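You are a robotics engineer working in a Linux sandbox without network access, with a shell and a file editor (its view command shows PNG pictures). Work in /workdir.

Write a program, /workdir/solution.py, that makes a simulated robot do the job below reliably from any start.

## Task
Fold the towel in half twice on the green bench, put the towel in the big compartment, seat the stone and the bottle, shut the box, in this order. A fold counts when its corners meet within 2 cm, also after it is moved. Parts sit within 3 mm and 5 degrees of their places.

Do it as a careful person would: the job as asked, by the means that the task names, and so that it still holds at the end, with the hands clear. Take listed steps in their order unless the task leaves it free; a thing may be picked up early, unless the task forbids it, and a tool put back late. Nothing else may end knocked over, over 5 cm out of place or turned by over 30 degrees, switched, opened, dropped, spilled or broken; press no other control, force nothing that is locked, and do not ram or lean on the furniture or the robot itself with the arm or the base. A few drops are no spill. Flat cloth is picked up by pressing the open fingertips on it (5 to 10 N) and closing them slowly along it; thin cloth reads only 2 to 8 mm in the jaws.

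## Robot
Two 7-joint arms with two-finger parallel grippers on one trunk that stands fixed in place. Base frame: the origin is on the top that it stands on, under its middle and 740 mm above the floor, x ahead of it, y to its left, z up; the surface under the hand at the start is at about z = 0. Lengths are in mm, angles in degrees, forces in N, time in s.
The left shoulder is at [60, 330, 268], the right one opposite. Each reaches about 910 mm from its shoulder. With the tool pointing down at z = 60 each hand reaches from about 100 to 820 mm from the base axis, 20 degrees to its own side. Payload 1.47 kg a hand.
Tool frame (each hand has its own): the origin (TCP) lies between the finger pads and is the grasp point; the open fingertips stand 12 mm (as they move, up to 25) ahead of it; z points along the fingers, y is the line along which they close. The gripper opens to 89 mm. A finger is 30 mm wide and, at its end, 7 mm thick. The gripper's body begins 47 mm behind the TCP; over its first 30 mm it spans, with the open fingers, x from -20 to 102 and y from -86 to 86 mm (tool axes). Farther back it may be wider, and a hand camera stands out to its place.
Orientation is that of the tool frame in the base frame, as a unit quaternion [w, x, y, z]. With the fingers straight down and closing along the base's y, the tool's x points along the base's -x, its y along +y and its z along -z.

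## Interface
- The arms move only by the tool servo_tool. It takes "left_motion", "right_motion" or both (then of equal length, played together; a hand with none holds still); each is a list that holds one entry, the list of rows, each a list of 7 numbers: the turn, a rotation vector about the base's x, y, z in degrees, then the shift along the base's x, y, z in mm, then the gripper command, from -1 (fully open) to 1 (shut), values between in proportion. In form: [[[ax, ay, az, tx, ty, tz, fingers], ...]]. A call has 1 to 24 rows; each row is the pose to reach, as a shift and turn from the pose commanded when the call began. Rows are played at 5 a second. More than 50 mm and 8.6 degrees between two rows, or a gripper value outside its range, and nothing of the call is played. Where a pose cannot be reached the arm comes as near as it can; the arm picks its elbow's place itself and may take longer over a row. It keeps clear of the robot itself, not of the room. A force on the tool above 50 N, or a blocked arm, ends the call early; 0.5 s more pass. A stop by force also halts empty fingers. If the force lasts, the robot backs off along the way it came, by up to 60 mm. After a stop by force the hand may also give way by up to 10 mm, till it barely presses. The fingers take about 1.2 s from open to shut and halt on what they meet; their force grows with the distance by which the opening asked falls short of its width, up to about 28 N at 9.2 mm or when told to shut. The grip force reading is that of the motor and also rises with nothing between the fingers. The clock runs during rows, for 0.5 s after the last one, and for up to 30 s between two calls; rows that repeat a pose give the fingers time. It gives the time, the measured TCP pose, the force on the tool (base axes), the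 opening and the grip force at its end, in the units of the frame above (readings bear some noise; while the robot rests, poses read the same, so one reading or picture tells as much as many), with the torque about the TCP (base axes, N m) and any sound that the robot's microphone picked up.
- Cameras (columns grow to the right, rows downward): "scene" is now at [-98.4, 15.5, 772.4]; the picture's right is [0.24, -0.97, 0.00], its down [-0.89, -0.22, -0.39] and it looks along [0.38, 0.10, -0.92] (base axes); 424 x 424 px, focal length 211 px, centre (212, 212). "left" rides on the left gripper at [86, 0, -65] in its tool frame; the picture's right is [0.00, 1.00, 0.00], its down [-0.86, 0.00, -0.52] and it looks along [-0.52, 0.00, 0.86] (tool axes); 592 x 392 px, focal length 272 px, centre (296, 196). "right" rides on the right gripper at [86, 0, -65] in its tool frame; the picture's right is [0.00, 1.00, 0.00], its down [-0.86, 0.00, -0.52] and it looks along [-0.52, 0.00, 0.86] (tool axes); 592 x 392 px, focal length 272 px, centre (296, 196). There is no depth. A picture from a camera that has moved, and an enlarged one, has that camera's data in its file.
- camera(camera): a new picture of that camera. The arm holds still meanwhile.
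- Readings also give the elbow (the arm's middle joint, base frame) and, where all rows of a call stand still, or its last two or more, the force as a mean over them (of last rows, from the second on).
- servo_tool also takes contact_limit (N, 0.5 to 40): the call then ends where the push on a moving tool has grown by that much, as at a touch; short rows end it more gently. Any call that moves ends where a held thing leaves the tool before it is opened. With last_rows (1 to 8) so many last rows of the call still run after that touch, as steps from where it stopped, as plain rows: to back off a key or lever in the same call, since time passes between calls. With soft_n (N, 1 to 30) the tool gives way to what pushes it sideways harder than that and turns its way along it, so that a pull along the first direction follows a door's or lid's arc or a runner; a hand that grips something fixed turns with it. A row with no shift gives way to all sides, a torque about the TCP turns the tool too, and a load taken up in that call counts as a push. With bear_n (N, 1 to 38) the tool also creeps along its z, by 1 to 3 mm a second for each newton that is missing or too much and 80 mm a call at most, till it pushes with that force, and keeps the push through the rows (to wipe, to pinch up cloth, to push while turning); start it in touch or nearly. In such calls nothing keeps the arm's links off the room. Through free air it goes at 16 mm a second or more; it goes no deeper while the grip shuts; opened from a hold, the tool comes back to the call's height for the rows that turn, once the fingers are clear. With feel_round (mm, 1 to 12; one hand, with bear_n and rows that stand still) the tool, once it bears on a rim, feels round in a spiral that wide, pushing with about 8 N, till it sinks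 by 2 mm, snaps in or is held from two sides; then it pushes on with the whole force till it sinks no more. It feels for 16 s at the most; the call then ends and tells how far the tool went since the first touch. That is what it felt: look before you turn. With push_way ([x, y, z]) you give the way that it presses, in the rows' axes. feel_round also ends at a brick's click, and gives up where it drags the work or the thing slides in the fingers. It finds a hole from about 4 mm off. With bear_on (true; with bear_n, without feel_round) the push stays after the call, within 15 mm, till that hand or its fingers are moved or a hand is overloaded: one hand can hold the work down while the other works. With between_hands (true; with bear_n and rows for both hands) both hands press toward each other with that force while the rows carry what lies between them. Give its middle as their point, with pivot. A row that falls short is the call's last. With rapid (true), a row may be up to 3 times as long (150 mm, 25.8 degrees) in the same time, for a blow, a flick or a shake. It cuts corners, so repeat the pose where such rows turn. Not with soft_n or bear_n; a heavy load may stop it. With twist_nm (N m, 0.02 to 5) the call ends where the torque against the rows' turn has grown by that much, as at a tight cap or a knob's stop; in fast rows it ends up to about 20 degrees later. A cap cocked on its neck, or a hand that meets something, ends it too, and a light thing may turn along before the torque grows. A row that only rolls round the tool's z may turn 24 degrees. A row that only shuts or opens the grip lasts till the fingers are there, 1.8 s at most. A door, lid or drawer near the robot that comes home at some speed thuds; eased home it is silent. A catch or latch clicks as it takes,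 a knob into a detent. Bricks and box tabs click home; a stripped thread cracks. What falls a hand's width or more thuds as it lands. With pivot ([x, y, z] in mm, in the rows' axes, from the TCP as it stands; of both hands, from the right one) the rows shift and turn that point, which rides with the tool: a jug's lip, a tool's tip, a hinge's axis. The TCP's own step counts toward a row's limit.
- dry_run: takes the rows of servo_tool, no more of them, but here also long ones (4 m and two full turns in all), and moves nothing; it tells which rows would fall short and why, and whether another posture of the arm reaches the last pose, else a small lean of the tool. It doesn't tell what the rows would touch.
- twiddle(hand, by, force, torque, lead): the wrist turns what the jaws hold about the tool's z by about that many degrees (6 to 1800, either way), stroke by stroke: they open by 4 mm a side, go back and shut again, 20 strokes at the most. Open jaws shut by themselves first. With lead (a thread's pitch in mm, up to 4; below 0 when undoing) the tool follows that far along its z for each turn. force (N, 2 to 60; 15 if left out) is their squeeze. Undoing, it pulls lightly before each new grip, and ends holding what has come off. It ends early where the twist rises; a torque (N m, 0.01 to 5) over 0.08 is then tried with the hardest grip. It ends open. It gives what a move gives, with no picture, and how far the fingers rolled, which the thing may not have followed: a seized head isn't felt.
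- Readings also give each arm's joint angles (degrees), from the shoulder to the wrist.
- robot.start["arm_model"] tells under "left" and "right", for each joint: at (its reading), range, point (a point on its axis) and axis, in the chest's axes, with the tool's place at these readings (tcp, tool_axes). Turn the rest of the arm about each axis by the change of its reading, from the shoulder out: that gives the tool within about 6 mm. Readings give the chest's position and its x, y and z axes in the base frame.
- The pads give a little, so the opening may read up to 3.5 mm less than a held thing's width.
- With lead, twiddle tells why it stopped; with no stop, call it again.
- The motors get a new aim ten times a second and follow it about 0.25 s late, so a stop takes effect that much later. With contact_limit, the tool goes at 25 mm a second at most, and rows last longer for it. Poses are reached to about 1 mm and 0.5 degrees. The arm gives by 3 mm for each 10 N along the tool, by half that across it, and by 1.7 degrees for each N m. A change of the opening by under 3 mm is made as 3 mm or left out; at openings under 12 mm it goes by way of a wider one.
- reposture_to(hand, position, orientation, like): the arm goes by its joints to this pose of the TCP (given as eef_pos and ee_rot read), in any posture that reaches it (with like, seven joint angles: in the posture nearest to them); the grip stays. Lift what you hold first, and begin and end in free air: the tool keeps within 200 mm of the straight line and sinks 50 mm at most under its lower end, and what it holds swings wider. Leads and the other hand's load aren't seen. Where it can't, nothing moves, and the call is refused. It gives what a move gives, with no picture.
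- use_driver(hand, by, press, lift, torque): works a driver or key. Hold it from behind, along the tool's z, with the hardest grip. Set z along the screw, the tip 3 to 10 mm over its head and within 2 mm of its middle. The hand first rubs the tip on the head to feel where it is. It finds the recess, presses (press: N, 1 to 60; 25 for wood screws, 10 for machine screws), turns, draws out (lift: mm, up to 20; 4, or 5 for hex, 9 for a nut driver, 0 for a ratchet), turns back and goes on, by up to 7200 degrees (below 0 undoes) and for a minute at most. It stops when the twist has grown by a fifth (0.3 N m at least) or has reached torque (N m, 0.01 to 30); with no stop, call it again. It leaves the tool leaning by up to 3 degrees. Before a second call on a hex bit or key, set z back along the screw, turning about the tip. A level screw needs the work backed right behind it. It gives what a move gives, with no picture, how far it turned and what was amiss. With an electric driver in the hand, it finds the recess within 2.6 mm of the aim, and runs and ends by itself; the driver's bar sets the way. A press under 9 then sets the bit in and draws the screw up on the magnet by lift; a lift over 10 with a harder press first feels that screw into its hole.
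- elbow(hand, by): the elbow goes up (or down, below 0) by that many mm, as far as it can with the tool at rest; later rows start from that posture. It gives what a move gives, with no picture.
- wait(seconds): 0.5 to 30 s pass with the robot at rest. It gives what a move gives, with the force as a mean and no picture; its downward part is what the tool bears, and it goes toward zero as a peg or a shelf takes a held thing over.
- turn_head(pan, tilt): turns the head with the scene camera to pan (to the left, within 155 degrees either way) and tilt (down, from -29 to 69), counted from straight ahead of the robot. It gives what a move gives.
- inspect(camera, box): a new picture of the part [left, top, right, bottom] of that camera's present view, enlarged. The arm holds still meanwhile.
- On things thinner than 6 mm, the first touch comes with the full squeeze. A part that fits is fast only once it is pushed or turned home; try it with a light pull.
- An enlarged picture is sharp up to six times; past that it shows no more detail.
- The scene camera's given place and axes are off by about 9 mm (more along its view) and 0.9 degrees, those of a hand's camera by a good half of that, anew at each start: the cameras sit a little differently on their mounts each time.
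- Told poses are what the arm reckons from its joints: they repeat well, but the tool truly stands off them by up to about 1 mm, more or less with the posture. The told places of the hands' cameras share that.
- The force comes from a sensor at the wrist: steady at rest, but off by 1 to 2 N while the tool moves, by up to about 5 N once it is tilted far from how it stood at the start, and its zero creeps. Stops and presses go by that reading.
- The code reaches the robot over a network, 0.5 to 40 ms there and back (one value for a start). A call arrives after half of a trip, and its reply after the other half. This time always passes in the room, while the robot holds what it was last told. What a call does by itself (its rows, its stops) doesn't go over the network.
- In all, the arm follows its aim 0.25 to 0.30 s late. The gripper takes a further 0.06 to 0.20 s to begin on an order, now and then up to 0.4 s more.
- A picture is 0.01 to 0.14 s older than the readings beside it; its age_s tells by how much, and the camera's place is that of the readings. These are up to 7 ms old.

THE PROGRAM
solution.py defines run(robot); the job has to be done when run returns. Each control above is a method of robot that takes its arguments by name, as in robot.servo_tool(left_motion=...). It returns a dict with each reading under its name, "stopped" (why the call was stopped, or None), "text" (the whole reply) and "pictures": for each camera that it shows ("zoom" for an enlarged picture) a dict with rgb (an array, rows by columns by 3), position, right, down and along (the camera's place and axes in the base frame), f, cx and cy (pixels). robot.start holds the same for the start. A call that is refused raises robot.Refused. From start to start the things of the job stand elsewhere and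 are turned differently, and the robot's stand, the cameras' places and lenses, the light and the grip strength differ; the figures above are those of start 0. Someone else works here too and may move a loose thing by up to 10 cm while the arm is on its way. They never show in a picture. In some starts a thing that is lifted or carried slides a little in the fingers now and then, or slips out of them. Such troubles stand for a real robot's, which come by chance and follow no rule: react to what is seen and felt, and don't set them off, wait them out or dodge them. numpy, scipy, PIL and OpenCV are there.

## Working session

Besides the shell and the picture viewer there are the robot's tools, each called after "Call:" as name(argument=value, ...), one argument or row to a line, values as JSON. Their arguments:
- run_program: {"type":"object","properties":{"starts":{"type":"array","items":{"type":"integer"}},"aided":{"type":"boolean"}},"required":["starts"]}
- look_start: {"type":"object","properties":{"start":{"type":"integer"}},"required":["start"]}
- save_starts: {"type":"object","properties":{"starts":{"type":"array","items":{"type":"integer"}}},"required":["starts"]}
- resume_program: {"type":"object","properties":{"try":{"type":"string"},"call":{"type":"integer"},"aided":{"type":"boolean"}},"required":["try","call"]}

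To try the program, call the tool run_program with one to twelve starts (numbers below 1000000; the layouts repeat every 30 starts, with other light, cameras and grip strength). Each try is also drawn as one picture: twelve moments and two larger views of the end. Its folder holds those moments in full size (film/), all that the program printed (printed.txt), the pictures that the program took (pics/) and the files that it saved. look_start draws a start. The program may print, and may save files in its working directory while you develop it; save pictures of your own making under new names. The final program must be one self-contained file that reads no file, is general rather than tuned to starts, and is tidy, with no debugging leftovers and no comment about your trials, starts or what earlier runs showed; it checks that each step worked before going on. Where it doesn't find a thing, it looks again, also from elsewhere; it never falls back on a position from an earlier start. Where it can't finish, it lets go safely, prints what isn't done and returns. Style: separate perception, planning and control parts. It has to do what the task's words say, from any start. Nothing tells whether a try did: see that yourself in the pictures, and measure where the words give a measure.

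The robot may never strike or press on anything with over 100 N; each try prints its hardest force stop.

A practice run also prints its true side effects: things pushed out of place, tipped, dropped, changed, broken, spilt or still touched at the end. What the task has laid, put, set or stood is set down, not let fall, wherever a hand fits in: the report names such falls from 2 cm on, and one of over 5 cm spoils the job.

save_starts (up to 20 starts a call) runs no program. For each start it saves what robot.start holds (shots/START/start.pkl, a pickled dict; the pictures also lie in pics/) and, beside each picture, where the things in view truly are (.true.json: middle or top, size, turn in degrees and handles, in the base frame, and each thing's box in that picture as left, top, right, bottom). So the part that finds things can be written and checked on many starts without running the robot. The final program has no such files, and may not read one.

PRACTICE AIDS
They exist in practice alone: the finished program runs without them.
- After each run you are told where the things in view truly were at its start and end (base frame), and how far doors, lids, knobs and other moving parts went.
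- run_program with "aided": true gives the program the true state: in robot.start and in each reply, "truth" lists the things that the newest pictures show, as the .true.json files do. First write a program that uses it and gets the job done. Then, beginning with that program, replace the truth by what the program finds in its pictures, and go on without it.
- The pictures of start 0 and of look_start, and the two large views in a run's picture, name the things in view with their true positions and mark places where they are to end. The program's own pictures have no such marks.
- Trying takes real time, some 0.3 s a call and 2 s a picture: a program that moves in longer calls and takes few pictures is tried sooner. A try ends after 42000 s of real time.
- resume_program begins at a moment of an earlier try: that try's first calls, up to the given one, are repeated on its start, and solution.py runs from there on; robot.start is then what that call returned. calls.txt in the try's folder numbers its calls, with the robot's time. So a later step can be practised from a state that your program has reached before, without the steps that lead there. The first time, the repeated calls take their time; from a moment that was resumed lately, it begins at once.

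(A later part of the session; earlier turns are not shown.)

```bash
cd /workdir && ls -la . src dev && wc -l src/*.py dev/*.py && cat src/a_head.py
```

```text
.:
total 96
drwxr-xr-x  8 agent agent  4096 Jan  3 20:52 .
drwxr-xr-x 22 root  root   4096 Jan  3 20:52 ..
drwxr-xr-x  4 agent agent  4096 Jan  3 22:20 dev
drwxr-xr-x  2 agent agent  4096 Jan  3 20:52 pics
drwxr-xr-x 36 agent agent  4096 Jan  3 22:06 runs
drwxr-xr-x 22 agent agent  4096 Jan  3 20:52 shots
-rw-r--r--  1 agent agent 61548 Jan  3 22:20 solution.py
drwxr-xr-x  2 agent agent  4096 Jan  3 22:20 src
drwxr-xr-x  3 agent agent  4096 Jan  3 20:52 start0

dev:
total 8164
drwxr-xr-x 4 agent agent    4096 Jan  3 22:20 .
drwxr-xr-x 8 agent agent    4096 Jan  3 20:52 ..
drwxr-xr-x 2 agent agent    4096 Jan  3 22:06 __pycache__
-rw-r--r-- 1 agent agent     968 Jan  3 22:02 bite.py
-rw-r--r-- 1 agent agent     310 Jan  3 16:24 build.py
-rw-r--r-- 1 agent agent    3226 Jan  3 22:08 calib.py
-rw-r--r-- 1 agent agent    1390 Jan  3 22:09 calib2.py
-rw-r--r-- 1 agent agent    1512 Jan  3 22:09 calib3.py
-rw-r--r-- 1 agent agent    1696 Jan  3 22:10 calib4.py
-rw-r--r-- 1 agent agent    1127 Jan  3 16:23 colors.py
drwxr-xr-x 2 agent agent    4096 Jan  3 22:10 data
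-rw-r--r-- 1 agent agent     364 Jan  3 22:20 fake.py
-rw-r--r-- 1 agent agent    4299 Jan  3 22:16 feas.py
-rw-r--r-- 1 agent agent  107537 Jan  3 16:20 iklog.pkl
-rw-r--r-- 1 agent agent    1731 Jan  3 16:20 iktest.py
-rwxr-xr-x 1 agent agent     207 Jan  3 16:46 last.sh
-rw-r--r-- 1 agent agent   58775 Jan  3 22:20 lib.py
-rw-r--r-- 1 agent agent  369177 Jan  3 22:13 m.png
-rw-r--r-- 1 agent agent   99285 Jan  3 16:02 maps.png
-rw-r--r-- 1 agent agent    1972 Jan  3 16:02 maps.py
-rw-r--r-- 1 agent agent     943 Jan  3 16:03 mont.py
-rw-r--r-- 1 agent agent     560 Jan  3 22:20 rigid.py
-rw-r--r-- 1 agent agent    1104 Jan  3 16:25 space.py
-rw-r--r-- 1 agent agent     871 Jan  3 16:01 survey.py
-rw-r--r-- 1 agent agent 2923569 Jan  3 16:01 survey0.png
-rw-r--r-- 1 agent agent 2759341 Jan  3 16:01 survey1.png
-rw-r--r-- 1 agent agent     525 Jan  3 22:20 t1.py
-rw-r--r-- 1 agent agent    1962 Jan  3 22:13 t2.py
-rw-r--r-- 1 agent agent    2209 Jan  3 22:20 tail.py
-rw-r--r-- 1 agent agent 1905719 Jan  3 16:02 towels.png
-rw-r--r-- 1 agent agent    1086 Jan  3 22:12 truth.py
-rw-r--r-- 1 agent agent    6107 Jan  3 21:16 xl2.py
-rw-r--r-- 1 agent agent    6032 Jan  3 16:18 xlib.py

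src:
total 80
drwxr-xr-x 2 agent agent  4096 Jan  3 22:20 .
drwxr-xr-x 8 agent agent  4096 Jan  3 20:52 ..
-rw-r--r-- 1 agent agent  7488 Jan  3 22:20 a_head.py
-rw-r--r-- 1 agent agent  4818 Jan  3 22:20 b_view.py
-rw-r--r-- 1 agent agent 11843 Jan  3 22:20 c_edges.py
-rw-r--r-- 1 agent agent  7772 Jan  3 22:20 e_arm.py
-rw-r--r-- 1 agent agent  3930 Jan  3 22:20 f_route.py
-rw-r--r-- 1 agent agent  5643 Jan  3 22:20 g_parts.py
-rw-r--r-- 1 agent agent 12701 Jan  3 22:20 h_control.py
-rw-r--r-- 1 agent agent  4580 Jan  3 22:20 i_parts.py
   229 src/a_head.py
   101 src/b_view.py
   219 src/c_edges.py
   141 src/e_arm.py
    78 src/f_route.py
   112 src/g_parts.py
   255 src/h_control.py
   106 src/i_parts.py
    14 dev/bite.py
     6 dev/build.py
    48 dev/calib.py
    22 dev/calib2.py
    21 dev/calib3.py
    27 dev/calib4.py
    21 dev/colors.py
     5 dev/fake.py
    65 dev/feas.py
    38 dev/iktest.py
  1241 dev/lib.py
    30 dev/maps.py
    15 dev/mont.py
    10 dev/rigid.py
    17 dev/space.py
    17 dev/survey.py
    11 dev/t1.py
    31 dev/t2.py
    34 dev/tail.py
    20 dev/truth.py
    94 dev/xl2.py
   106 dev/xlib.py
  3134 total
"""Fold the towel twice, pack the cleaning kit and shut its box.

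Lengths are in mm and angles in degrees, in the robot's base frame, unless a name says otherwise.
The file has four parts: perception (pictures to poses), planning (poses to motions),
control (motions to robot calls) and the job, which ties them together step by step.
"""
import copy
import itertools
from dataclasses import dataclass, replace

import cv2
import numpy as np
from scipy import ndimage
from scipy.optimize import least_squares
from scipy.spatial.transform import Rotation

HANDS = ("left", "right")
UP = np.array([0.0, 0.0, 1.0])
FULL_OPENING = 89.0


class Trouble(Exception):
    """A step did not work out; the caller may look again and retry."""


# ======================================================================================
# Geometry shared by all parts
# ======================================================================================

def other(hand):
    return HANDS[hand == "left"]


def unit(vector):
    vector = np.asarray(vector, float)
    return vector / np.maximum(np.linalg.norm(vector, axis=-1, keepdims=True), 1e-9)


def norm(vector):
    return np.linalg.norm(vector, axis=-1)


def heading(vector):
    vector = np.asarray(vector, float)
    return np.degrees(np.arctan2(vector[..., 1], vector[..., 0]))


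def direction(angle):
    angle = np.radians(angle)
    return np.stack([np.cos(angle), np.sin(angle)], -1)


def left_of(vector):
    vector = np.asarray(vector, float)
    return np.stack([-vector[..., 1], vector[..., 0]], -1)


def wrap(angle, period=360.0):
    return (angle + period / 2) % period - period / 2


def at_height(xy, z):
    xy = np.asarray(xy, float)[..., :2]
    return np.concatenate([xy, np.broadcast_to(z, xy.shape[:-1])[..., None]], -1)


def turn(axis, angle):
    """Rotation matrices about the axis 0, 1 or 2, for one angle or an array of angles."""
    angle = np.radians(angle)
    i, j = (axis + 1) % 3, (axis + 2) % 3
    matrix = np.zeros(np.shape(angle) + (3, 3))
    matrix[..., axis, axis] = 1.0
    matrix[..., i, i] = matrix[..., j, j] = np.cos(angle)
    matrix[..., j, i] = np.sin(angle)
    matrix[..., i, j] = -matrix[..., j, i]
    return matrix


def turn_vector(matrix):
    return Rotation.from_matrix(matrix).as_rotvec(degrees=True)


def turn_matrix(vector):
    return Rotation.from_rotvec(vector, degrees=True).as_matrix()


FINGERS_DOWN = np.diag([-1.0, 1.0, -1.0])


def tool_axes(yaw, pitch=0.0, roll=0.0):
    """Fingers down with the camera on the side opposite to `yaw`; a positive pitch leans the wrist that way too."""
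    return turn(2, yaw) @ turn(0, roll) @ turn(1, pitch) @ FINGERS_DOWN


def tip_length(opening):
    """How far the fingertips stand ahead of the tool's origin; the fingers swing on links of 55 mm."""
    return np.sqrt(55.0 ** 2 - (opening / 2 - 9.0) ** 2) - 30.0


@dataclass
class Pose:
    point: np.ndarray
    axes: np.ndarray

    def shifted(self, shift):
        return Pose(self.point + shift, self.axes)

    def at(self, z):
        return Pose(at_height(self.point, z), self.axes)

    def outward(self, local):
        return self.point + np.asarray(local, float) @ self.axes.T

    def inward(self, points):
        return (np.asarray(points, float) - self.point) @ self.axes

    def then(self, local):
        return Pose(self.outward(local.point), self.axes @ local.axes)

    def __getitem__(self, index):
        return Pose(self.point[index], self.axes[index])

    def inverse(self):
        return Pose(-self.point @ self.axes, self.axes.T)


@dataclass
class Rect:
    """An upright prism on the bench: a rectangle with its first side along `yaw`, grown all round by `rim`."""
    centre: np.ndarray
    yaw: float
    size: tuple
    height: float = 0.0
    rim: float = 0.0

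    def outward(self, local):
        local = np.asarray(local, float)
        along = direction(self.yaw)
        return self.centre + local[..., :1] * along + local[..., 1:2] * left_of(along)

    def inward(self, points):
        along = direction(self.yaw)
        return (np.asarray(points, float)[..., :2] - self.centre) @ np.stack([along, left_of(along)], 1)

    def corners(self):
        return self.outward(np.array([[1, 1], [-1, 1], [-1, -1], [1, -1]]) * (np.array(self.size) / 2 + self.rim))

    def lattice(self, spacing):
        steps = [np.linspace(-side / 2, side / 2, int(side / spacing) + 2) for side in self.size]
        return self.outward(np.stack(np.meshgrid(*steps), -1).reshape(-1, 2))

    def distance(self, points):
        """Signed distance from the outline, negative inside."""
        over = np.abs(self.inward(points)) - np.array(self.size) / 2
        return norm(np.maximum(over, 0)) + np.minimum(over.max(-1), 0) - self.rim


def disc(centre, radius, height=0.0):
    return Rect(np.asarray(centre, float)[:2], 0.0, (0.0, 0.0), height, radius)


def bounding_rect(points, height=0.0):
    centre, size, yaw = cv2.minAreaRect(np.asarray(points, np.float32)[:, :2].copy())
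    if size[0] < size[1]:
        size, yaw = size[::-1], yaw + 90
    return Rect(np.array(centre), yaw, size, height)


def cuboid(length, width, low, high):
    return np.array(list(itertools.product((-length / 2, length / 2), (-width / 2, width / 2), (low, high))))


def drum(radius, low, high):
    return np.concatenate([at_height(radius * direction(np.arange(0, 360, 15)), z) for z in (low, high)])


# ======================================================================================
# The things of the job and the fixed parts of the robot
# ======================================================================================

HULLS = {"box": cuboid(202, 264, 0, 62), "lid": cuboid(202, 264, 4, 11), "stone": cuboid(75, 25, 0, 25),
         "bottle": np.r_[drum(14, 0, 30.5), drum(6.9, 35, 44.3)]}
KNOB = drum(14, 11, 39)
BOX_WALL, BOX_FLOOR, INSERT_TOP = 7.0, 6.0, 20.0
COMPARTMENT = Rect(np.array([0.0, -31.0]), 0.0, (188.0, 188.0))
SEATS = {"stone": (37.6, 88.15, BOX_FLOOR), "bottle": (-50.05, 89.9, BOX_FLOOR), "lid": (0.0, 0.0, 58.0)}
TOWEL_SIDE = 305.0
SHOULDER = {"left": np.array([60.0, 330.0, 268.0]), "right": np.array([60.0, -330.0, 268.0])}
FEET = [disc((60, 330), 63, 268), disc((60, -330), 63, 268), disc((0, 0), 46, 100),
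        disc((-15, 330), 25, 60), disc((-15, -330), 25, 60)]


@dataclass
class Thing:
    """A rigid thing; its pose is that of the middle of its underside."""
    name: str
    pose: Pose

    @property
    def upright(self):
        return self.pose.axes[2, 2] > 0.9

    @property
    def yaw(self):
        return float(heading(self.pose.axes[:, 0 if self.upright else 2]))

    @property
    def prism(self):
        points = self.pose.outward(np.r_[HULLS[self.name], KNOB] if self.name == "lid" else HULLS[self.name])
        return bounding_rect(points, points[:, 2].max())

    @property
    def centre(self):
        return self.prism.centre

    @property
    def skin(self):
        """Points all over its top and its underside."""
        low = self.pose.outward(HULLS[self.name])[:, 2].min()
        return np.concatenate([at_height(self.prism.lattice(45), z) for z in (low, self.prism.height)])


def standing(xy, yaw, z=0.0):
    return Pose(at_height(xy, z), turn(2, yaw))


def lying(xy, yaw, z=0.0):
    """The pose of the bottle on its side, with its middle over `xy` and its cap towards `yaw`."""
    return Pose(at_height(xy - 22.5 * direction(yaw), z + 14.0), turn(2, yaw) @ turn(1, 90))
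```

```bash
cd /workdir && cat src/b_view.py src/c_edges.py
```

```text
# ======================================================================================
# Perception: cameras and colours
# ======================================================================================

class View:
    """One picture with its camera. `mount` corrects the told camera pose: a shift and a turn in its own axes."""

    def __init__(self, picture, mount, bench_tint=None):
        self.rgb = np.asarray(picture["rgb"], np.float32)
        self.linear = self.rgb ** 2 / 255
        self.greenness = self.linear[..., 1] - self.linear[..., 0]
        self.focal = float(picture["f"])
        self.middle = np.array([picture["cx"], picture["cy"]], float) - 0.5
        axes = np.array([picture["right"], picture["down"], picture["along"]], float).T
        self.told = Pose(np.array(picture["position"], float), Rotation.from_matrix(axes).as_matrix())
        self.pose = self.told.then(Pose(mount[:3], turn_matrix(mount[3:])))
        logs = np.log(cv2.GaussianBlur(self.rgb, (0, 0), 0.6) + 4.0)
        colours = np.stack([logs[..., 0] - logs[..., 1], logs[..., 1] - logs[..., 2], logs.mean(-1)], -1)
        self.bench_tint = self._bench_tint(colours, bench_tint)
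        self.colours = colours - self.bench_tint

    @staticmethod
    def _bench_tint(colours, earlier):
        green = (colours[..., 0] < -0.15) & (colours[..., 1] > 0.08) & (colours[..., 1] < 0.45) & (colours[..., 2] > 3.5)
        if green.mean() > 0.03:
            return np.median(colours[green], axis=0)
        return np.array([-0.28, 0.27, 4.6], np.float32) if earlier is None else earlier

    def mounted(self, mount):
        view = copy.copy(self)
        view.pose = self.told.then(Pose(mount[:3], turn_matrix(mount[3:])))
        return view

    def project(self, points):
        local = self.pose.inward(points)
        depth = np.where(local[..., 2:] > 1.0, local[..., 2:], 1e-3)
        return self.middle + self.focal * local[..., :2] / depth

    def rays(self, pixels):
        flat = (np.asarray(pixels, float) - self.middle) / self.focal
        return unit(np.concatenate([flat, np.ones(flat.shape[:-1] + (1,))], -1) @ self.pose.axes.T)

    def on_plane(self, pixels, z):
        rays = self.rays(pixels)
        return self.pose.point + rays * (z - self.pose.point[2]) / np.minimum(rays[..., 2:], -1e-3)

    def holds(self, pixels, border=1.0):
        size = np.array(self.rgb.shape[1::-1]) - 1
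        return ((pixels >= border) & (pixels <= size - border)).all(-1)

    def sample(self, image, pixels, outside=0.0):
        pixels = np.clip(pixels, -1e4, 1e4).astype(np.float32)
        sheet = pixels.reshape(-1, pixels.shape[-2], 2)
        values = cv2.remap(np.asarray(image, np.float32), sheet, None, cv2.INTER_LINEAR,
                           borderMode=cv2.BORDER_CONSTANT, borderValue=(outside,) * 3)
        return values.reshape(pixels.shape[:-1] + np.shape(image)[2:])

    def pixel_size(self, point):
        return self.pose.inward(point)[..., 2] / self.focal

    def material(self, name):
        """Mask of a material, told by its colour against that of the bench top."""
        red, yellow, light = np.moveaxis(self.colours, -1, 0)
        if name == "bench":
            return (red < 0.14) & (np.abs(yellow) < 0.2)
        if name == "towel":
            return (red > 0.42) & (yellow < -0.04 + 0.1 * (red - 0.9).clip(0)) & (light > -1.7)
        if name == "wood":
            return (red > 0.3) & (red < 0.62) & (yellow > -0.02) & (light > -1.0)
        if name == "stone":
            return (red > 0.58) & (yellow > 0.09) & (light > -1.2)
        if name == "dark":
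            return (light < -0.75) & (red > 0.1) & (red < 0.5)
        if name == "grey":
            return (red > 0.14) & (red < 0.42) & (yellow < -0.1)
        return (red > 0.14) & (red < 0.44) & (yellow < 0.03) & (light > -0.1)


class Grid:
    """Square cells on a level plane, for looking at the bench from straight above."""

    def __init__(self, centre, half_size, cell):
        self.cell = cell
        self.origin = np.asarray(centre, float)[:2] - half_size
        counts = np.ceil(2 * np.broadcast_to(half_size, 2) / cell).astype(int) + 1
        self.points = self.place(np.stack(np.meshgrid(np.arange(counts[0]), np.arange(counts[1])), -1))

    def place(self, cells):
        return self.origin + np.asarray(cells, float) * self.cell

    def cells(self, points):
        return (np.asarray(points, float)[..., :2] - self.origin) / self.cell

    def show(self, view, image, z, outside=0.0):
        return view.sample(image, view.project(at_height(self.points, z)), outside)

    def read(self, image, points, outside=0.0):
        cells = self.cells(points)
        return ndimage.map_coordinates(np.asarray(image, float), [cells[..., 1], cells[..., 0]], order=1, cval=outside)


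# ======================================================================================
# Perception: fitting known shapes to edges
# ======================================================================================

def pieces(starts, ends, length):
    """Cuts the lines from `starts` to `ends` into short pieces, each given by its two ends."""
    cut = []
    for start, end in zip(np.asarray(starts, float), np.asarray(ends, float)):
        points = np.linspace(start, end, int(np.ceil(norm(end - start) / length + 1e-6)) + 1)
        cut.append(np.stack([points[:-1], points[1:]], 1))
    return np.concatenate(cut)


def find_edges(view, image, pixels, reach):
    """Across each piece in the picture, the nearby place where `image` rises most steeply towards its left."""
    normals = -left_of(unit(pixels[:, 1] - pixels[:, 0]))
    steps = np.arange(-reach - 2, reach + 2.1, 0.5)
    spots = np.linspace(pixels[:, 0], pixels[:, 1], 5)[1:-1]
    profiles = view.sample(image, spots[:, :, None] + steps[:, None] * normals[:, None], np.nan).mean(0)
    rises = np.nan_to_num(ndimage.gaussian_filter1d(profiles, 1.6, axis=1, order=1))
    rises = norm(rises) if rises.ndim == 3 else rises
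    peaks = (rises[:, 1:-1] > rises[:, :-2]) & (rises[:, 1:-1] >= rises[:, 2:]) & (np.abs(steps[1:-1]) <= reach)
    best = (peaks * rises[:, 1:-1] * np.exp(-0.5 * (steps[1:-1] / reach) ** 2)).argmax(1)
    before, rise, after = (rises[np.arange(len(best)), best + offset] for offset in range(3))
    shifts = steps[best + 1] + 0.25 * ((after - before) / np.maximum(2 * rise - before - after, 1e-6)).clip(-1, 1)
    return spots[1] + shifts[:, None] * normals, normals, 4.0 * rise * peaks[np.arange(len(best)), best]


def fit_edges(guess, spread, outlines, reaches):
    """Adjusts `guess` till the outlines lie on edges. Returns it with the share of the pieces that do.

    `outlines(values)` lists (view, image, trace), where `trace(values)` gives the pieces in that picture.
    """
    values = guess = np.asarray(guess, float)
    for reach in reaches:
        found = [(trace, *find_edges(view, image, trace(values), reach)) for view, image, trace in outlines(values)]

        def misses(trial):
            return np.concatenate([((trace(trial).mean(1) - marks) * normals).sum(-1)[rises > 4.0]
                                   for trace, marks, normals, rises in found])

        values = least_squares(lambda trial: np.r_[misses(trial), (trial - guess) / spread * reach / 8], values,
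                               loss="soft_l1", f_scale=reach / 10, x_scale=spread, max_nfev=15).x
    return values, (np.abs(misses(values)) < 1.0).sum() / sum(len(entry[1]) for entry in found)


def silhouette(view, pose, hull):
    """The pieces of a convex body's outline in a view, in the body's own axes."""
    order = cv2.convexHull(view.project(pose.outward(hull)).clip(-1e4, 1e4).astype(np.float32), returnPoints=False)[:, 0]
    return pieces(hull[order], hull[np.roll(order, -1)], np.ptp(hull, axis=0).max() / 18)


# Straight edges of an open finger, from the middle of its pad's tip.
FINGER_EDGES = pieces([(17.3, 2.5, -3.3), (17.3, 6.3, -5), (9.5, 13.1, -16), (-11, 0.1, -1.1), (-14.4, 0.1, -36)],
                      [(17.3, 5.0, -3.3), (17.3, 6.3, -14), (9.5, 13.1, -30), (11, 0.1, -1.1), (-14.4, 0.1, -6)], 2.4)


def hand_camera_mount(view, tool, opening):
    """How a hand's camera sits, from where it sees the open fingers; None if they are not seen well."""
    finger = FINGER_EDGES + [0, opening / 2, tip_length(opening)]
    edges = tool.outward(np.r_[finger, finger[:, ::-1] * [1, -1, 1]])
    outlines = [(view, view.linear.mean(-1), lambda mount: view.mounted(mount).project(edges))]
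    mount, support = fit_edges(np.zeros(6), np.repeat([3.0, 0.35], 3), lambda _: outlines, (24, 12, 5, 2))
    return mount if support > 0.7 else None


def scene_camera_mount(views, things):
    """How the scene camera sits, from where it sees the feet of the arms and things of known place."""
    bodies = [(thing.pose, HULLS[thing.name]) for thing in things]
    bodies += [(standing(foot.centre, 0), drum(foot.rim, 0, 8)) for foot in FEET[:2]]

    def outlines(mount):
        for view, (pose, hull) in itertools.product(views, bodies):
            edges = pose.outward(silhouette(view.mounted(mount), pose, hull))
            yield view, view.greenness, lambda trial, view=view, edges=edges: view.mounted(trial).project(edges)

    return fit_edges(np.zeros(6), np.repeat([6.0, 0.6], 3), outlines, (20, 10, 5, 2))[0]


# ======================================================================================
# Perception: the bench and the rigid things
# ======================================================================================

MATERIALS = {"box": "wood", "lid": "wood", "stone": "stone", "bottle": "pale"}


def blobs(mask, least):
    """The pixels of each patch of a mask, largest first."""
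    labels, count = ndimage.label(mask)
    sizes = np.bincount(labels.ravel())
    order = [label for label in np.argsort(-sizes) if label and sizes[label] >= least]
    return [np.argwhere(labels == label)[:, ::-1] for label in order]


def find_bench(view):
    """The bench top and the wall along one of its long sides, as (point, inward normal)."""
    patches = [view.on_plane(pixels, 0.0)[:, :2] for pixels in blobs(ndimage.binary_opening(view.material("bench")), 40)]
    if not patches:
        raise Trouble("the green bench is not in view")
    band = bounding_rect(patches[0])
    band = replace(band, size=(band.size[0] + 1000, band.size[1] + 60))
    bench = bounding_rect(np.concatenate([points for points in patches if (band.distance(points) < 0).all()]))
    ahead = left_of(direction(bench.yaw))
    ahead *= np.sign(ahead[0])
    beyond = Rect(bench.centre + ahead * (bench.size[1] / 2 + 70), bench.yaw, (600, 40)).lattice(20)
    floor_ahead = np.median(view.sample(view.colours, view.project(at_height(beyond, 0.0)))[:, 0]) > 0.5
    normal = ahead if floor_ahead else -ahead
    return bench, (bench.centre - normal * bench.size[1] / 2, normal)


def share_of(view, material, points):
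    return float(view.sample(view.material(material), view.project(points)).mean())


def rough_places(view, name, region, rest, floor):
    """(x, y, yaw) at which the thing's outline best covers each patch of its colour within `region`."""
    hull = HULLS[name]
    size = np.ptp(hull, axis=0)
    bench, own = view.material("bench"), view.material(MATERIALS[name])
    body = ~bench & ~view.material("dark") if name == "bottle" and not floor else own
    yaws = np.arange(0, 360, 15) if rest is lying else [0] if name == "bottle" else np.arange(0, 180, 6)
    for pixels in blobs(ndimage.binary_closing(own), 12)[:30]:
        middle = view.on_plane(pixels.mean(0), floor + size[2] / 2)
        share = len(pixels) * view.pixel_size(middle) ** 2 / (size[0] * size[1])
        if region.distance(middle) > 0 or not 0.15 < share < 4:
            continue
        grid = Grid(view.on_plane(pixels.mean(0), floor), 1.5 * size.max(), size.max() / 40)
        evidence = grid.show(view, 1.0 * body - (~own if floor else bench), floor)
        best = []
        for yaw in yaws:
            shadow = grid.cells(view.on_plane(view.project(rest(middle[:2], yaw, floor).outward(hull)), floor))
            inside = np.zeros(evidence.shape, np.float32)
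            cv2.fillConvexPoly(inside, cv2.convexHull(shadow.clip(-999, 999).round().astype(np.int32)), 1.0)
            scores = cv2.filter2D(evidence, -1, 2 * inside - cv2.dilate(inside, np.ones((9, 9))), borderType=cv2.BORDER_CONSTANT)
            _, score, _, cell = cv2.minMaxLoc(scores)
            best.append((score, *(middle[:2] + (np.array(cell) - len(scores) // 2) * grid.cell), yaw))
        yield np.array(max(best)[1:])


def fit_thing(views, name, place, rest=standing, floor=0.0):
    """The thing whose outline fits the views best near (x, y, yaw), and the share of the outline that is seen."""
    hull = HULLS[name]

    def pose_at(values):
        return rest(values[:2], values[2], floor)

    def outlines_in(image_of):
        def outlines(values):
            for view in views:
                edges = silhouette(view, pose_at(values), hull)
                yield view, image_of(view), lambda trial, view=view, edges=edges: view.project(pose_at(trial).outward(edges))
        return outlines

    def around(view):
        return 100.0 * (~view.material(MATERIALS[name]) if floor else view.material("bench"))

    reach = float(np.clip(np.ptp(hull, axis=0).max() / 15 / views[0].pixel_size(pose_at(place).point), 4, 20))
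    spread = np.array([20.0, 20.0, 10.0])
    place, _ = fit_edges(place, spread, outlines_in(around), (reach, 3))
    place, support = fit_edges(place, spread, outlines_in(lambda view: view.linear if name == "bottle" or floor else view.greenness), (2,))
    return Thing(name, pose_at(place)), support


def looks_right(view, thing):
    """Whether the picture shows what belongs inside the thing's outline."""
    hull, pose = HULLS[thing.name], thing.pose
    edges = silhouette(view, pose, hull)[:, 0]
    middle = (hull.min(0) + hull.max(0)) / 2
    inside = pose.outward(np.concatenate([middle + part * (edges - middle) for part in (0.3, 0.6, 0.85)]))
    if share_of(view, "bench", inside) > 0.1 or share_of(view, MATERIALS[thing.name], inside) < 0.25:
        return False
    if thing.name == "bottle":
        return share_of(view, "towel", pose.outward(drum(3, 42, 45))) > 0.4
    if thing.name == "stone":
        return share_of(view, "stone", inside) > 0.55 > 2 * share_of(view, "stone", pose.outward(middle + 1.4 * (edges - middle)))
    has_knob = share_of(view, "grey", pose.outward(drum(5, 36, 39))) > 0.6
    return has_knob == (thing.name == "lid")


def turn_insert_ahead(views, box):
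    """The box, turned by half a turn if the reddish insert is at its other end."""
    strip = at_height(Rect(np.array([0.0, 92.0]), 0.0, (150, 40)).lattice(10), INSERT_TOP)
    hues = []
    for end in ([1, 1, 1], [1, -1, 1]):
        seen = np.concatenate([view.sample(view.colours, view.project(box.pose.outward(strip * end)), -9.0) for view in views])
        wood = seen[(seen[:, 0] > 0.38) & (seen[:, 0] < 0.7)]
        hues.append(np.median(wood[:, 0] - wood[:, 1]) if len(wood) else 0.44)
    return box if hues[0] > hues[1] else Thing("box", standing(box.pose.point, box.yaw + 180))


def find_thing(view, name, region, floor=0.0):
    """The best match of a thing within `region` and the share of its outline that is seen, or (None, 0)."""
    best, best_support = None, 0.0
    for rest in (standing, lying) if name == "bottle" else (standing,):
        for place in rough_places(view, name, region, rest, floor):
            thing, support = fit_thing([view], name, place, rest, floor)
            if support > max(best_support, 0.45) and looks_right(view, thing):
                best, best_support = thing, support + 0.05 * (rest is standing)
    return best, best_support


def fit_held(view, tool, thing):
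    """How a held thing has slid along the pads from where it is thought to be: (x, z, turn) in tool axes."""
    hull, local = HULLS[thing.name], tool.inverse().then(thing.pose)
    fingers = ndimage.binary_dilation(view.material("dark") & view.material("grey"), iterations=3)
    image = np.where(fingers[..., None], np.nan, view.linear)

    def outlines(slide):
        edges = silhouette(view, tool.then(slid(local, slide)), hull)
        yield view, image, lambda trial: view.project(tool.then(slid(local, trial)).outward(edges))

    return fit_edges(np.zeros(3), np.array([4.0, 4.0, 6.0]), outlines, (16, 6, 2))


def slid(local, slide):
    pivot = np.array([0.0, 0.0, 18.0])
    return Pose(pivot + [slide[0], 0.0, slide[1]], turn(1, slide[2])).then(local.shifted(-pivot))
```

```bash
cd /workdir && cat src/e_arm.py src/f_route.py src/g_parts.py
```

```text
# ======================================================================================
# Planning: the arms and the room
# ======================================================================================

JOINT_SIGNS = {"left": np.array([-1, 1, -1, 1, -1, 1, -1]), "right": np.ones(7)}
JOINT_LOW = np.array([-175, -116, -175, -3, -175, -95, -175])
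JOINT_HIGH = np.array([175, 118, 175, 181, 175, 178, 175])
LINKS = np.array([[0, 0, 0], [0, 0, 0], [52.5, 0, 293], [-77.5, 0, 342.5], [0, 0, 0], [-76, 0, 97], [0, 0, 150]])
# Spheres round the links: joint, place in that joint's axes, radius.
ARM_SPHERES = [(1, (0, 55, 0), 55), (1, (0, -55, 0), 55), (1, (0, 0, 100), 80), (1, (0, 0, 200), 58),
               (2, (52, 50, 293), 50), (2, (52, -50, 293), 50), (2, (15, 0, 260), 58),
               (3, (-77, 0, 60), 58), (3, (-77, 0, 150), 48), (3, (-77, 0, 240), 55),
               (5, (0, 35, 0), 44), (5, (0, -35, 0), 44), (5, (-76, 0, 0), 42), (5, (-76, 0, 60), 42),
               (6, (0, 14, 30), 40), (6, (0, -14, 30), 40), (6, (0, 25, 76), 29), (6, (0, -25, 76), 29),
               (6, (-86, 0, 85), 22), (6, (42, 0, 53), 22), (6, (0, 0, 125), 20), (6, (0, 0, 158), 17)]
SPHERE_JOINTS = np.array([sphere[0] for sphere in ARM_SPHERES])
SPHERE_PLACES = np.array([sphere[1] for sphere in ARM_SPHERES], float)
SPHERE_RADII = np.array([sphere[2] for sphere in ARM_SPHERES], float)
BEYOND_ELBOW = SPHERE_JOINTS >= 3
# The fixed parts of the robot, as upright or leaning rods: foot, head, radius.
POSTS = [((60, 330, 0), (60, 330, 268), 50), ((60, -330, 0), (60, -330, 268), 50),
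         ((0, 0, 0), (0, 0, 30), 46), ((0, 0, 60), (-162, 0, 730), 24)]


def gripper_points(opening):
    """Points on the skin of the fingers, their linkage, the gripper's body and its camera, in tool axes."""
    tip, half = tip_length(opening), opening / 2
    side = [(14, half + 6, tip), (15, half + 12.5, tip - 10), (15, half + 12.5, tip - 28), (15, half + 15, tip - 45),
            (12, half + 30, tip - 54), (12, 50 + 0.4 * opening, -38), (26, 50, -47), (26, 0, -47)]
    points = [(x * sx, y * sy, z) for x, y, z in side for sx in (-1, 0, 1) for sy in (-1, 1)]
    return np.array(points + [(x, y, -49) for x in (70, 102) for y in (-16, 16)], float)


def arm_chain(hand, joints):
    """Origins and axes of the seven joints, and the tool's pose, for any array of postures."""
    joints = np.asarray(joints, float)
    origin, frame = np.broadcast_to(SHOULDER[hand], joints.shape[:-1] + (3,)), np.eye(3)
    origins, frames = [], []
    for index in range(7):
        frame = frame @ turn(2 - index % 2, joints[..., index])
        origins.append(origin)
        frames.append(frame)
        origin = origin + frame @ LINKS[index]
    return np.stack(origins, -2), np.stack(frames, -3), Pose(origin, frame * [-1, -1, 1])


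def arm_spheres(hand, joints):
    origins, frames, _ = arm_chain(hand, joints)
    return origins[..., SPHERE_JOINTS, :] + (frames[..., SPHERE_JOINTS, :, :] @ SPHERE_PLACES[..., None])[..., 0]


def upright_posture(hand, pose):
    """Joint angles with the elbow straight up for any array of poses; NaN where the arm is too short."""
    point = np.asarray(pose.point, float)
    ahead = np.broadcast_to(pose.axes[..., 2], point.shape)
    flange = point - 247.0 * ahead - SHOULDER[hand]
    upper, lower = norm(LINKS[2]), norm(LINKS[3])
    forearm = flange * [1, 1, 0]
    with np.errstate(invalid="ignore"):
        for last in [False] * 7 + [True]:
            wrist = flange - 76.0 * unit(forearm - ahead * (forearm * ahead).sum(-1, keepdims=True))
            span = norm(wrist)
            cosines = np.stack([(upper ** 2 + span ** 2 - lower ** 2) / (2 * upper * span),
                                (lower ** 2 + span ** 2 - upper ** 2) / (2 * lower * span)])
            bends = np.degrees(np.arccos(cosines if last else cosines.clip(-1, 1)))
            slope = np.degrees(np.arctan2(norm(wrist[..., :2]), wrist[..., 2]))
            swing, lift, reach = heading(wrist), slope - bends[0] - 10.16, slope + bends[1] + 12.75
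            frame = turn(2, swing) @ turn(1, reach)
            forearm = frame[..., 2]
        rest = np.swapaxes(frame, -1, -2) @ (pose.axes * [-1, -1, 1])
        joints = np.stack([swing, lift, 0 * swing, reach - lift, heading(rest[..., 2]),
                           np.degrees(np.arccos(rest[..., 2, 2].clip(-1, 1))), heading(rest[..., 2, :] * [-1, 1, 1])], -1)
        return np.where(norm(arm_chain(hand, joints)[2].point - point)[..., None] < 1.0, joints, np.nan)


def follow(hand, joints, poses):
    """The postures that the arm goes through along rows: it moves its joints as little as it can."""
    joints, postures = np.array(joints, float), []
    for pose in poses:
        for _ in range(3):
            origins, frames, tool = arm_chain(hand, joints)
            axes = np.array([frames[index][:, 2 - index % 2] for index in range(7)])
            jacobian = np.vstack([np.cross(axes, tool.point - origins).T / 1000, axes.T])
            error = np.r_[(pose.point - tool.point) / 1000, np.radians(turn_vector(pose.axes @ tool.axes.T))]
            step = jacobian.T @ np.linalg.solve(jacobian @ jacobian.T + 1e-5 * np.eye(6), error)
            joints = joints + np.degrees(step.clip(-0.3, 0.3))
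        reached = norm(arm_chain(hand, joints)[2].point - pose.point) < 3.0
        postures.append(joints if reached else joints * np.nan)
    return np.array(postures)


def joint_slack(joints):
    return np.nan_to_num(np.minimum(joints - JOINT_LOW, JOINT_HIGH - joints).min(-1), nan=-90.0)


def arms_gap(left_joints, right_joints):
    left, right = arm_spheres("left", left_joints), arm_spheres("right", right_joints)
    gaps = norm(left[..., :, None, :] - right[..., None, :, :]) - SPHERE_RADII[:, None] - SPHERE_RADII
    return np.nan_to_num(gaps.min((-1, -2)), nan=-99.0)


def room_gap(hand, joints, walls):
    """Least distance of the arm from the walls (point, inward normal) and from the robot's fixed parts."""
    spheres = arm_spheres(hand, joints)
    gaps = [((spheres[..., :2] - point) @ normal - SPHERE_RADII).min(-1) for point, normal in walls]
    for foot, head, radius in POSTS:
        rod = np.subtract(head, foot)
        own = norm(np.subtract(head, SHOULDER[hand])) < 1
        chosen = SPHERE_JOINTS >= 5 if own else SPHERE_JOINTS >= 0
        offsets = spheres[..., chosen, :] - foot
        along = (offsets @ rod / (rod @ rod)).clip(0, 1)[..., None]
        gaps.append((norm(offsets - along * rod) - radius - SPHERE_RADII[chosen]).min(-1))
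    return np.nan_to_num(np.min(gaps, axis=0), nan=-99.0)


def reach_slack(joints):
    """How much farther the arm could stretch."""
    return np.nan_to_num(649.0 * (1 - np.cos(np.radians(joints[..., 3] - 22.9) / 2)) - 3.0, nan=-99.0)


def things_gap(pose, local_points, prisms):
    """Least distance from the prisms of points that ride with the tool."""
    points = pose.point[..., None, :] + local_points @ np.swapaxes(pose.axes, -1, -2)
    gap = np.full(points.shape[:-2], 999.0)
    for prism in prisms:
        gap = np.minimum(gap, np.maximum(prism.distance(points), points[..., 2] - prism.height).min(-1))
    return np.nan_to_num(gap, nan=-99.0)


def straight(start, goal, step=45.0, count=None):
    """Poses on the straight way from `start` (left out) to `goal`."""
    shift, twist = goal.point - start.point, turn_vector(goal.axes @ start.axes.T)
    count = count or int(max(1, np.ceil(norm(shift) / step), np.ceil(norm(twist) / 8.0)))
    return [Pose(start.point + shift * part, turn_matrix(twist * part) @ start.axes)
            for part in np.arange(1, count + 1) / count]


def stack(poses):
    return Pose(np.array([pose.point for pose in poses]), np.array([pose.axes for pose in poses]))


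@dataclass
class Room:
    """What the arms have to keep clear of: walls as (point, inward normal) and named prisms on the bench."""
    bench: Rect
    walls: list
    prisms: dict

    def without(self, *names):
        return replace(self, prisms={name: prism for name, prism in self.prisms.items() if name not in names})

    def with_open_box(self):
        """The same room with the four walls of the box in place of its whole body."""
        box = self.prisms["box"]
        length, width = box.size
        sides = [((end * (length - BOX_WALL) / 2, 0), (BOX_WALL, width)) for end in (-1, 1)]
        sides += [((0, end * (width - BOX_WALL) / 2), (length, BOX_WALL)) for end in (-1, 1)]
        walls = {index: Rect(box.outward(middle), box.yaw, size, box.height) for index, (middle, size) in enumerate(sides)}
        return replace(self, prisms={**self.without("box").prisms, **walls})

    def clearance(self, points):
        """How far points on the bench lie from its edge and from all that stands on it."""
        return np.min([-self.bench.distance(points)] + [prism.distance(points) for prism in [*self.prisms.values(), *FEET]], 0)


def posture_gap(hand, joints, room, other_joints, opening=FULL_OPENING, load=None):
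    """Least distance of a travelling arm from everything; `load` has points of a held thing, in tool axes."""
    tool = arm_chain(hand, joints)[2]
    prisms = [*room.prisms.values(), disc((0, 0), 2000.0)]
    gaps = [room_gap(hand, joints, room.walls), things_gap(tool, gripper_points(opening), prisms),
            arms_gap(*((joints, other_joints) if hand == "left" else (other_joints, joints)))]
    if load is not None:
        walls = [Rect(point - 500 * normal, heading(normal), (1000, 4000), 2000.0) for point, normal in room.walls]
        gaps.append(things_gap(tool, load, prisms + walls + FEET + [disc((-30, 0), 50, 500)]))
    return np.min(gaps, axis=0)


def tucked_posture(hand, swing, radius, height, wrist):
    point = at_height(SHOULDER[hand][:2] + radius * direction(swing), height)
    joints = upright_posture(hand, Pose(point, tool_axes(swing + 180)))
    joints[[0, 6]] = swing, wrist
    return joints


def leg_is_plain(hand, postures):
    """Whether the tool stays so near its straight line that the arm takes this leg as it is."""
    points = arm_chain(hand, postures)[2].point
    line = points[-1] - points[0]
    along = ((points - points[0]) @ line / max(line @ line, 1.0)).clip(0, 1)[:, None]
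    sag = min(points[0, 2], points[-1, 2]) - points[:, 2].min()
    return norm(points - points[0] - along * line).max() < 160.0 and sag < 35.0


def find_route(hand, start, goal, gap_of):
    """Postures to pass on the way to `goal` so that `gap_of` stays wide, or None."""
    wanted = min(35.0, gap_of(start) - 3.0, gap_of(goal) - 3.0)
    routes = [[]]
    for parts in ([0.5], [0.0], [1.0], [0.0, 1.0], [0.25, 0.75], [0.0, 0.5, 1.0], [0.0, 0.33, 0.67, 1.0]):
        for radius, height in itertools.product((430, 340, 260, 210), (180, 300, 420)):
            between = [start + (goal - start) * part for part in parts]
            routes.append([tucked_posture(hand, joints[0], radius, height, joints[6]) for joints in between])
    routes = [[start, *route, goal] for route in routes]
    best, best_gap = None, min(8.0, wanted)
    for route in sorted(routes, key=lambda route: (np.abs(np.diff(route, axis=0)).max(1) + 35).sum()):
        legs = [np.linspace(a, b, int(np.abs(b - a)[:6].max() / 3 + abs(b[6] - a[6]) / 12) + 3)
                for a, b in zip(route, route[1:])]
        gap = gap_of(np.concatenate(legs)).min()
        if gap > best_gap - 1e-6 and all(leg_is_plain(hand, leg) for leg in legs):
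            best, best_gap = route[1:], gap
            if gap >= wanted:
                break
    return best


def resting_posture(hand):
    side = 1 if hand == "left" else -1
    return tucked_posture(hand, side * 55.0, 320.0, 260.0, 0.0)


# ======================================================================================
# Planning: looking, and moving the rigid things
# ======================================================================================

HOVER = {"stone": 90.0, "bottle": 90.0, "lid": 130.0}
GRIP_WIDTH = {"stone": 25.0, "bottle": 28.0, "lid": 28.0}
APPROACH_OPENING = 56.0
TIP_HEIGHT = 16.0


def looking_posture(hand, target, distance, room, joints, other_joints, avoid=None):
    """The posture nearest to `joints` in which the hand's camera looks at `target`, from elsewhere than `avoid`."""
    yaws, pitches = np.array(list(itertools.product(range(0, 360, 15), (22, 36, 8, -10)))).T
    axes = tool_axes(yaws, pitches)
    cameras = target - axes @ (distance * unit([-0.34, 0, 0.94]))
    postures = upright_posture(hand, Pose(cameras - axes @ [86.0, 0, -65.0], axes))
    gaps = np.min([posture_gap(hand, postures, room, other_joints) - 15, joint_slack(postures) - 3, reach_slack(postures)], 0)
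    costs = (np.abs(postures - joints) @ [1, 1, 0, 1, 0.5, 0.5, 0.4]) + 6 * np.abs(pitches - 22)
    if avoid is not None:
        costs = costs + 600 * (axes[:, :, 0] @ avoid.axes[:, 0] > 0.3)
    return postures[np.argmin(np.where(gaps > 0, costs, np.inf))] if gaps.max() > 0 else None


def grips_of(thing):
    """The ways to hold a thing, as poses of the tool in the thing's axes, with a cost for each."""
    reach = tip_length(GRIP_WIDTH[thing.name])
    if not thing.upright:
        turns, pitches = np.array([(0, -28), (0, -22), (180, 28), (180, 45), (180, 60)]).T
        axes = tool_axes(turns, pitches)
        return Pose([0, 0, 21.0] - axes[..., 2] * (reach - 2.0), axes), np.abs(pitches)
    step = 180 if thing.name == "stone" else 15
    turns, pitches = np.array(list(itertools.product(range(0, 360, step), (0, 14, -14, 28, -28)))).T
    axes = tool_axes(turns, pitches)
    return Pose([0, 0, TIP_HEIGHT + 4.0 * (thing.name == "lid")] - axes[..., 2] * reach, axes), 3.0 * np.abs(pitches)


def access(hand, tools, room, opening, hover):
    """How well the hand gets down to each of these poses; positive where it can."""
    margin = np.minimum(3 * things_gap(tools, gripper_points(opening), [*room.prisms.values(), *FEET]), 40.0)
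    margin[things_gap(tools, gripper_points(opening), [disc((0, 0), 2000.0)]) < 1.5] = -1.0
    for lift in (0.0, hover):
        joints = upright_posture(hand, tools.shifted(lift * UP))
        pair = {hand: joints, other(hand): resting_posture(other(hand))}
        margin = np.min([margin, 3 * (joint_slack(joints) - 2), reach_slack(joints), room_gap(hand, joints, room.walls) - 5,
                         arms_gap(pair["left"], pair["right"]) - 20, np.nan_to_num(3 * (joints[..., 5] - 6))], 0)
    return margin


def seat_poses(name, box):
    """The poses in which a thing sits in its place; round and even things have several."""
    return [box.pose.then(standing(SEATS[name], yaw, SEATS[name][2])) for yaw in range(0, 360, 15 if name == "bottle" else 180)]


@dataclass
class Carry:
    hand: str
    grip: Pose
    goal: Pose
    worth: float


def plan_carry(thing, goals, room, level=False, enough=np.inf):
    """The best hand and grip to take a thing to one of `goals`, or the first that is good `enough`; else None."""
    grips, costs = grips_of(thing)
    room = room.without(thing.name).with_open_box()
    taking = {hand: access(hand, thing.pose.then(grips), room, APPROACH_OPENING, HOVER[thing.name]) for hand in HANDS}
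    best = None
    for goal in goals:
        for hand in HANDS:
            usable = np.flatnonzero((taking[hand] > 0) & ~(level & (costs > 0)))
            if len(usable):
                setting = access(hand, goal.then(grips[usable]), room, GRIP_WIDTH[thing.name] + 6, HOVER[thing.name])
                worth = np.where(setting > 0, np.minimum(setting, 15) + taking[hand][usable] - costs[usable], -np.inf)
                if worth.max() > (best.worth if best else -np.inf):
                    best = Carry(hand, grips[usable[worth.argmax()]], goal, worth.max())
        if best and best.worth >= enough:
            break
    return best


def free_poses(thing, room, cost_of):
    """Upright poses of a thing on free parts of the bench, the cheapest first; `cost_of` judges its outline."""
    room = room.without(thing.name)
    outline = Thing(thing.name, standing((0, 0), 0)).prism.lattice(40)
    big = thing.name == "lid"
    found = []
    for yaw in thing.yaw + np.arange(0, 360, 15 if big else 60):
        spots = room.bench.lattice(20 if big else 35)
        points = spots[:, None] + outline @ turn(2, yaw)[:2, :2].T
        clearance = room.clearance(points).min(1)
        costs = cost_of(points) - 0.5 * clearance.clip(max=30 if big else 70) + 0.05 * abs(wrap(yaw - thing.yaw))
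        free = clearance > (8 if big else 35)
        found += [(cost, *spot, yaw) for cost, spot in zip(costs[free], spots[free])]
    return (standing((x, y), yaw) for _, x, y, yaw in sorted(found))


def plan_relay(thing, box, room):
    """A carry to a spot on the bench from which one hand can take the thing to its seat."""
    shoulder = min(SHOULDER.values(), key=lambda point: norm(point[:2] - box.centre))[:2]

    def cost_of(points):
        spots = points.mean(1)
        return np.abs(norm(spots - shoulder) - 400) + 0.5 * norm(spots - thing.centre)

    goals = free_poses(thing, room, cost_of)
    for _ in range(40):
        carry = plan_carry(thing, goals, room, enough=-np.inf)
        if carry is None or plan_carry(Thing(thing.name, carry.goal), seat_poses(thing.name, box), room, level=True):
            return carry
    return None
```

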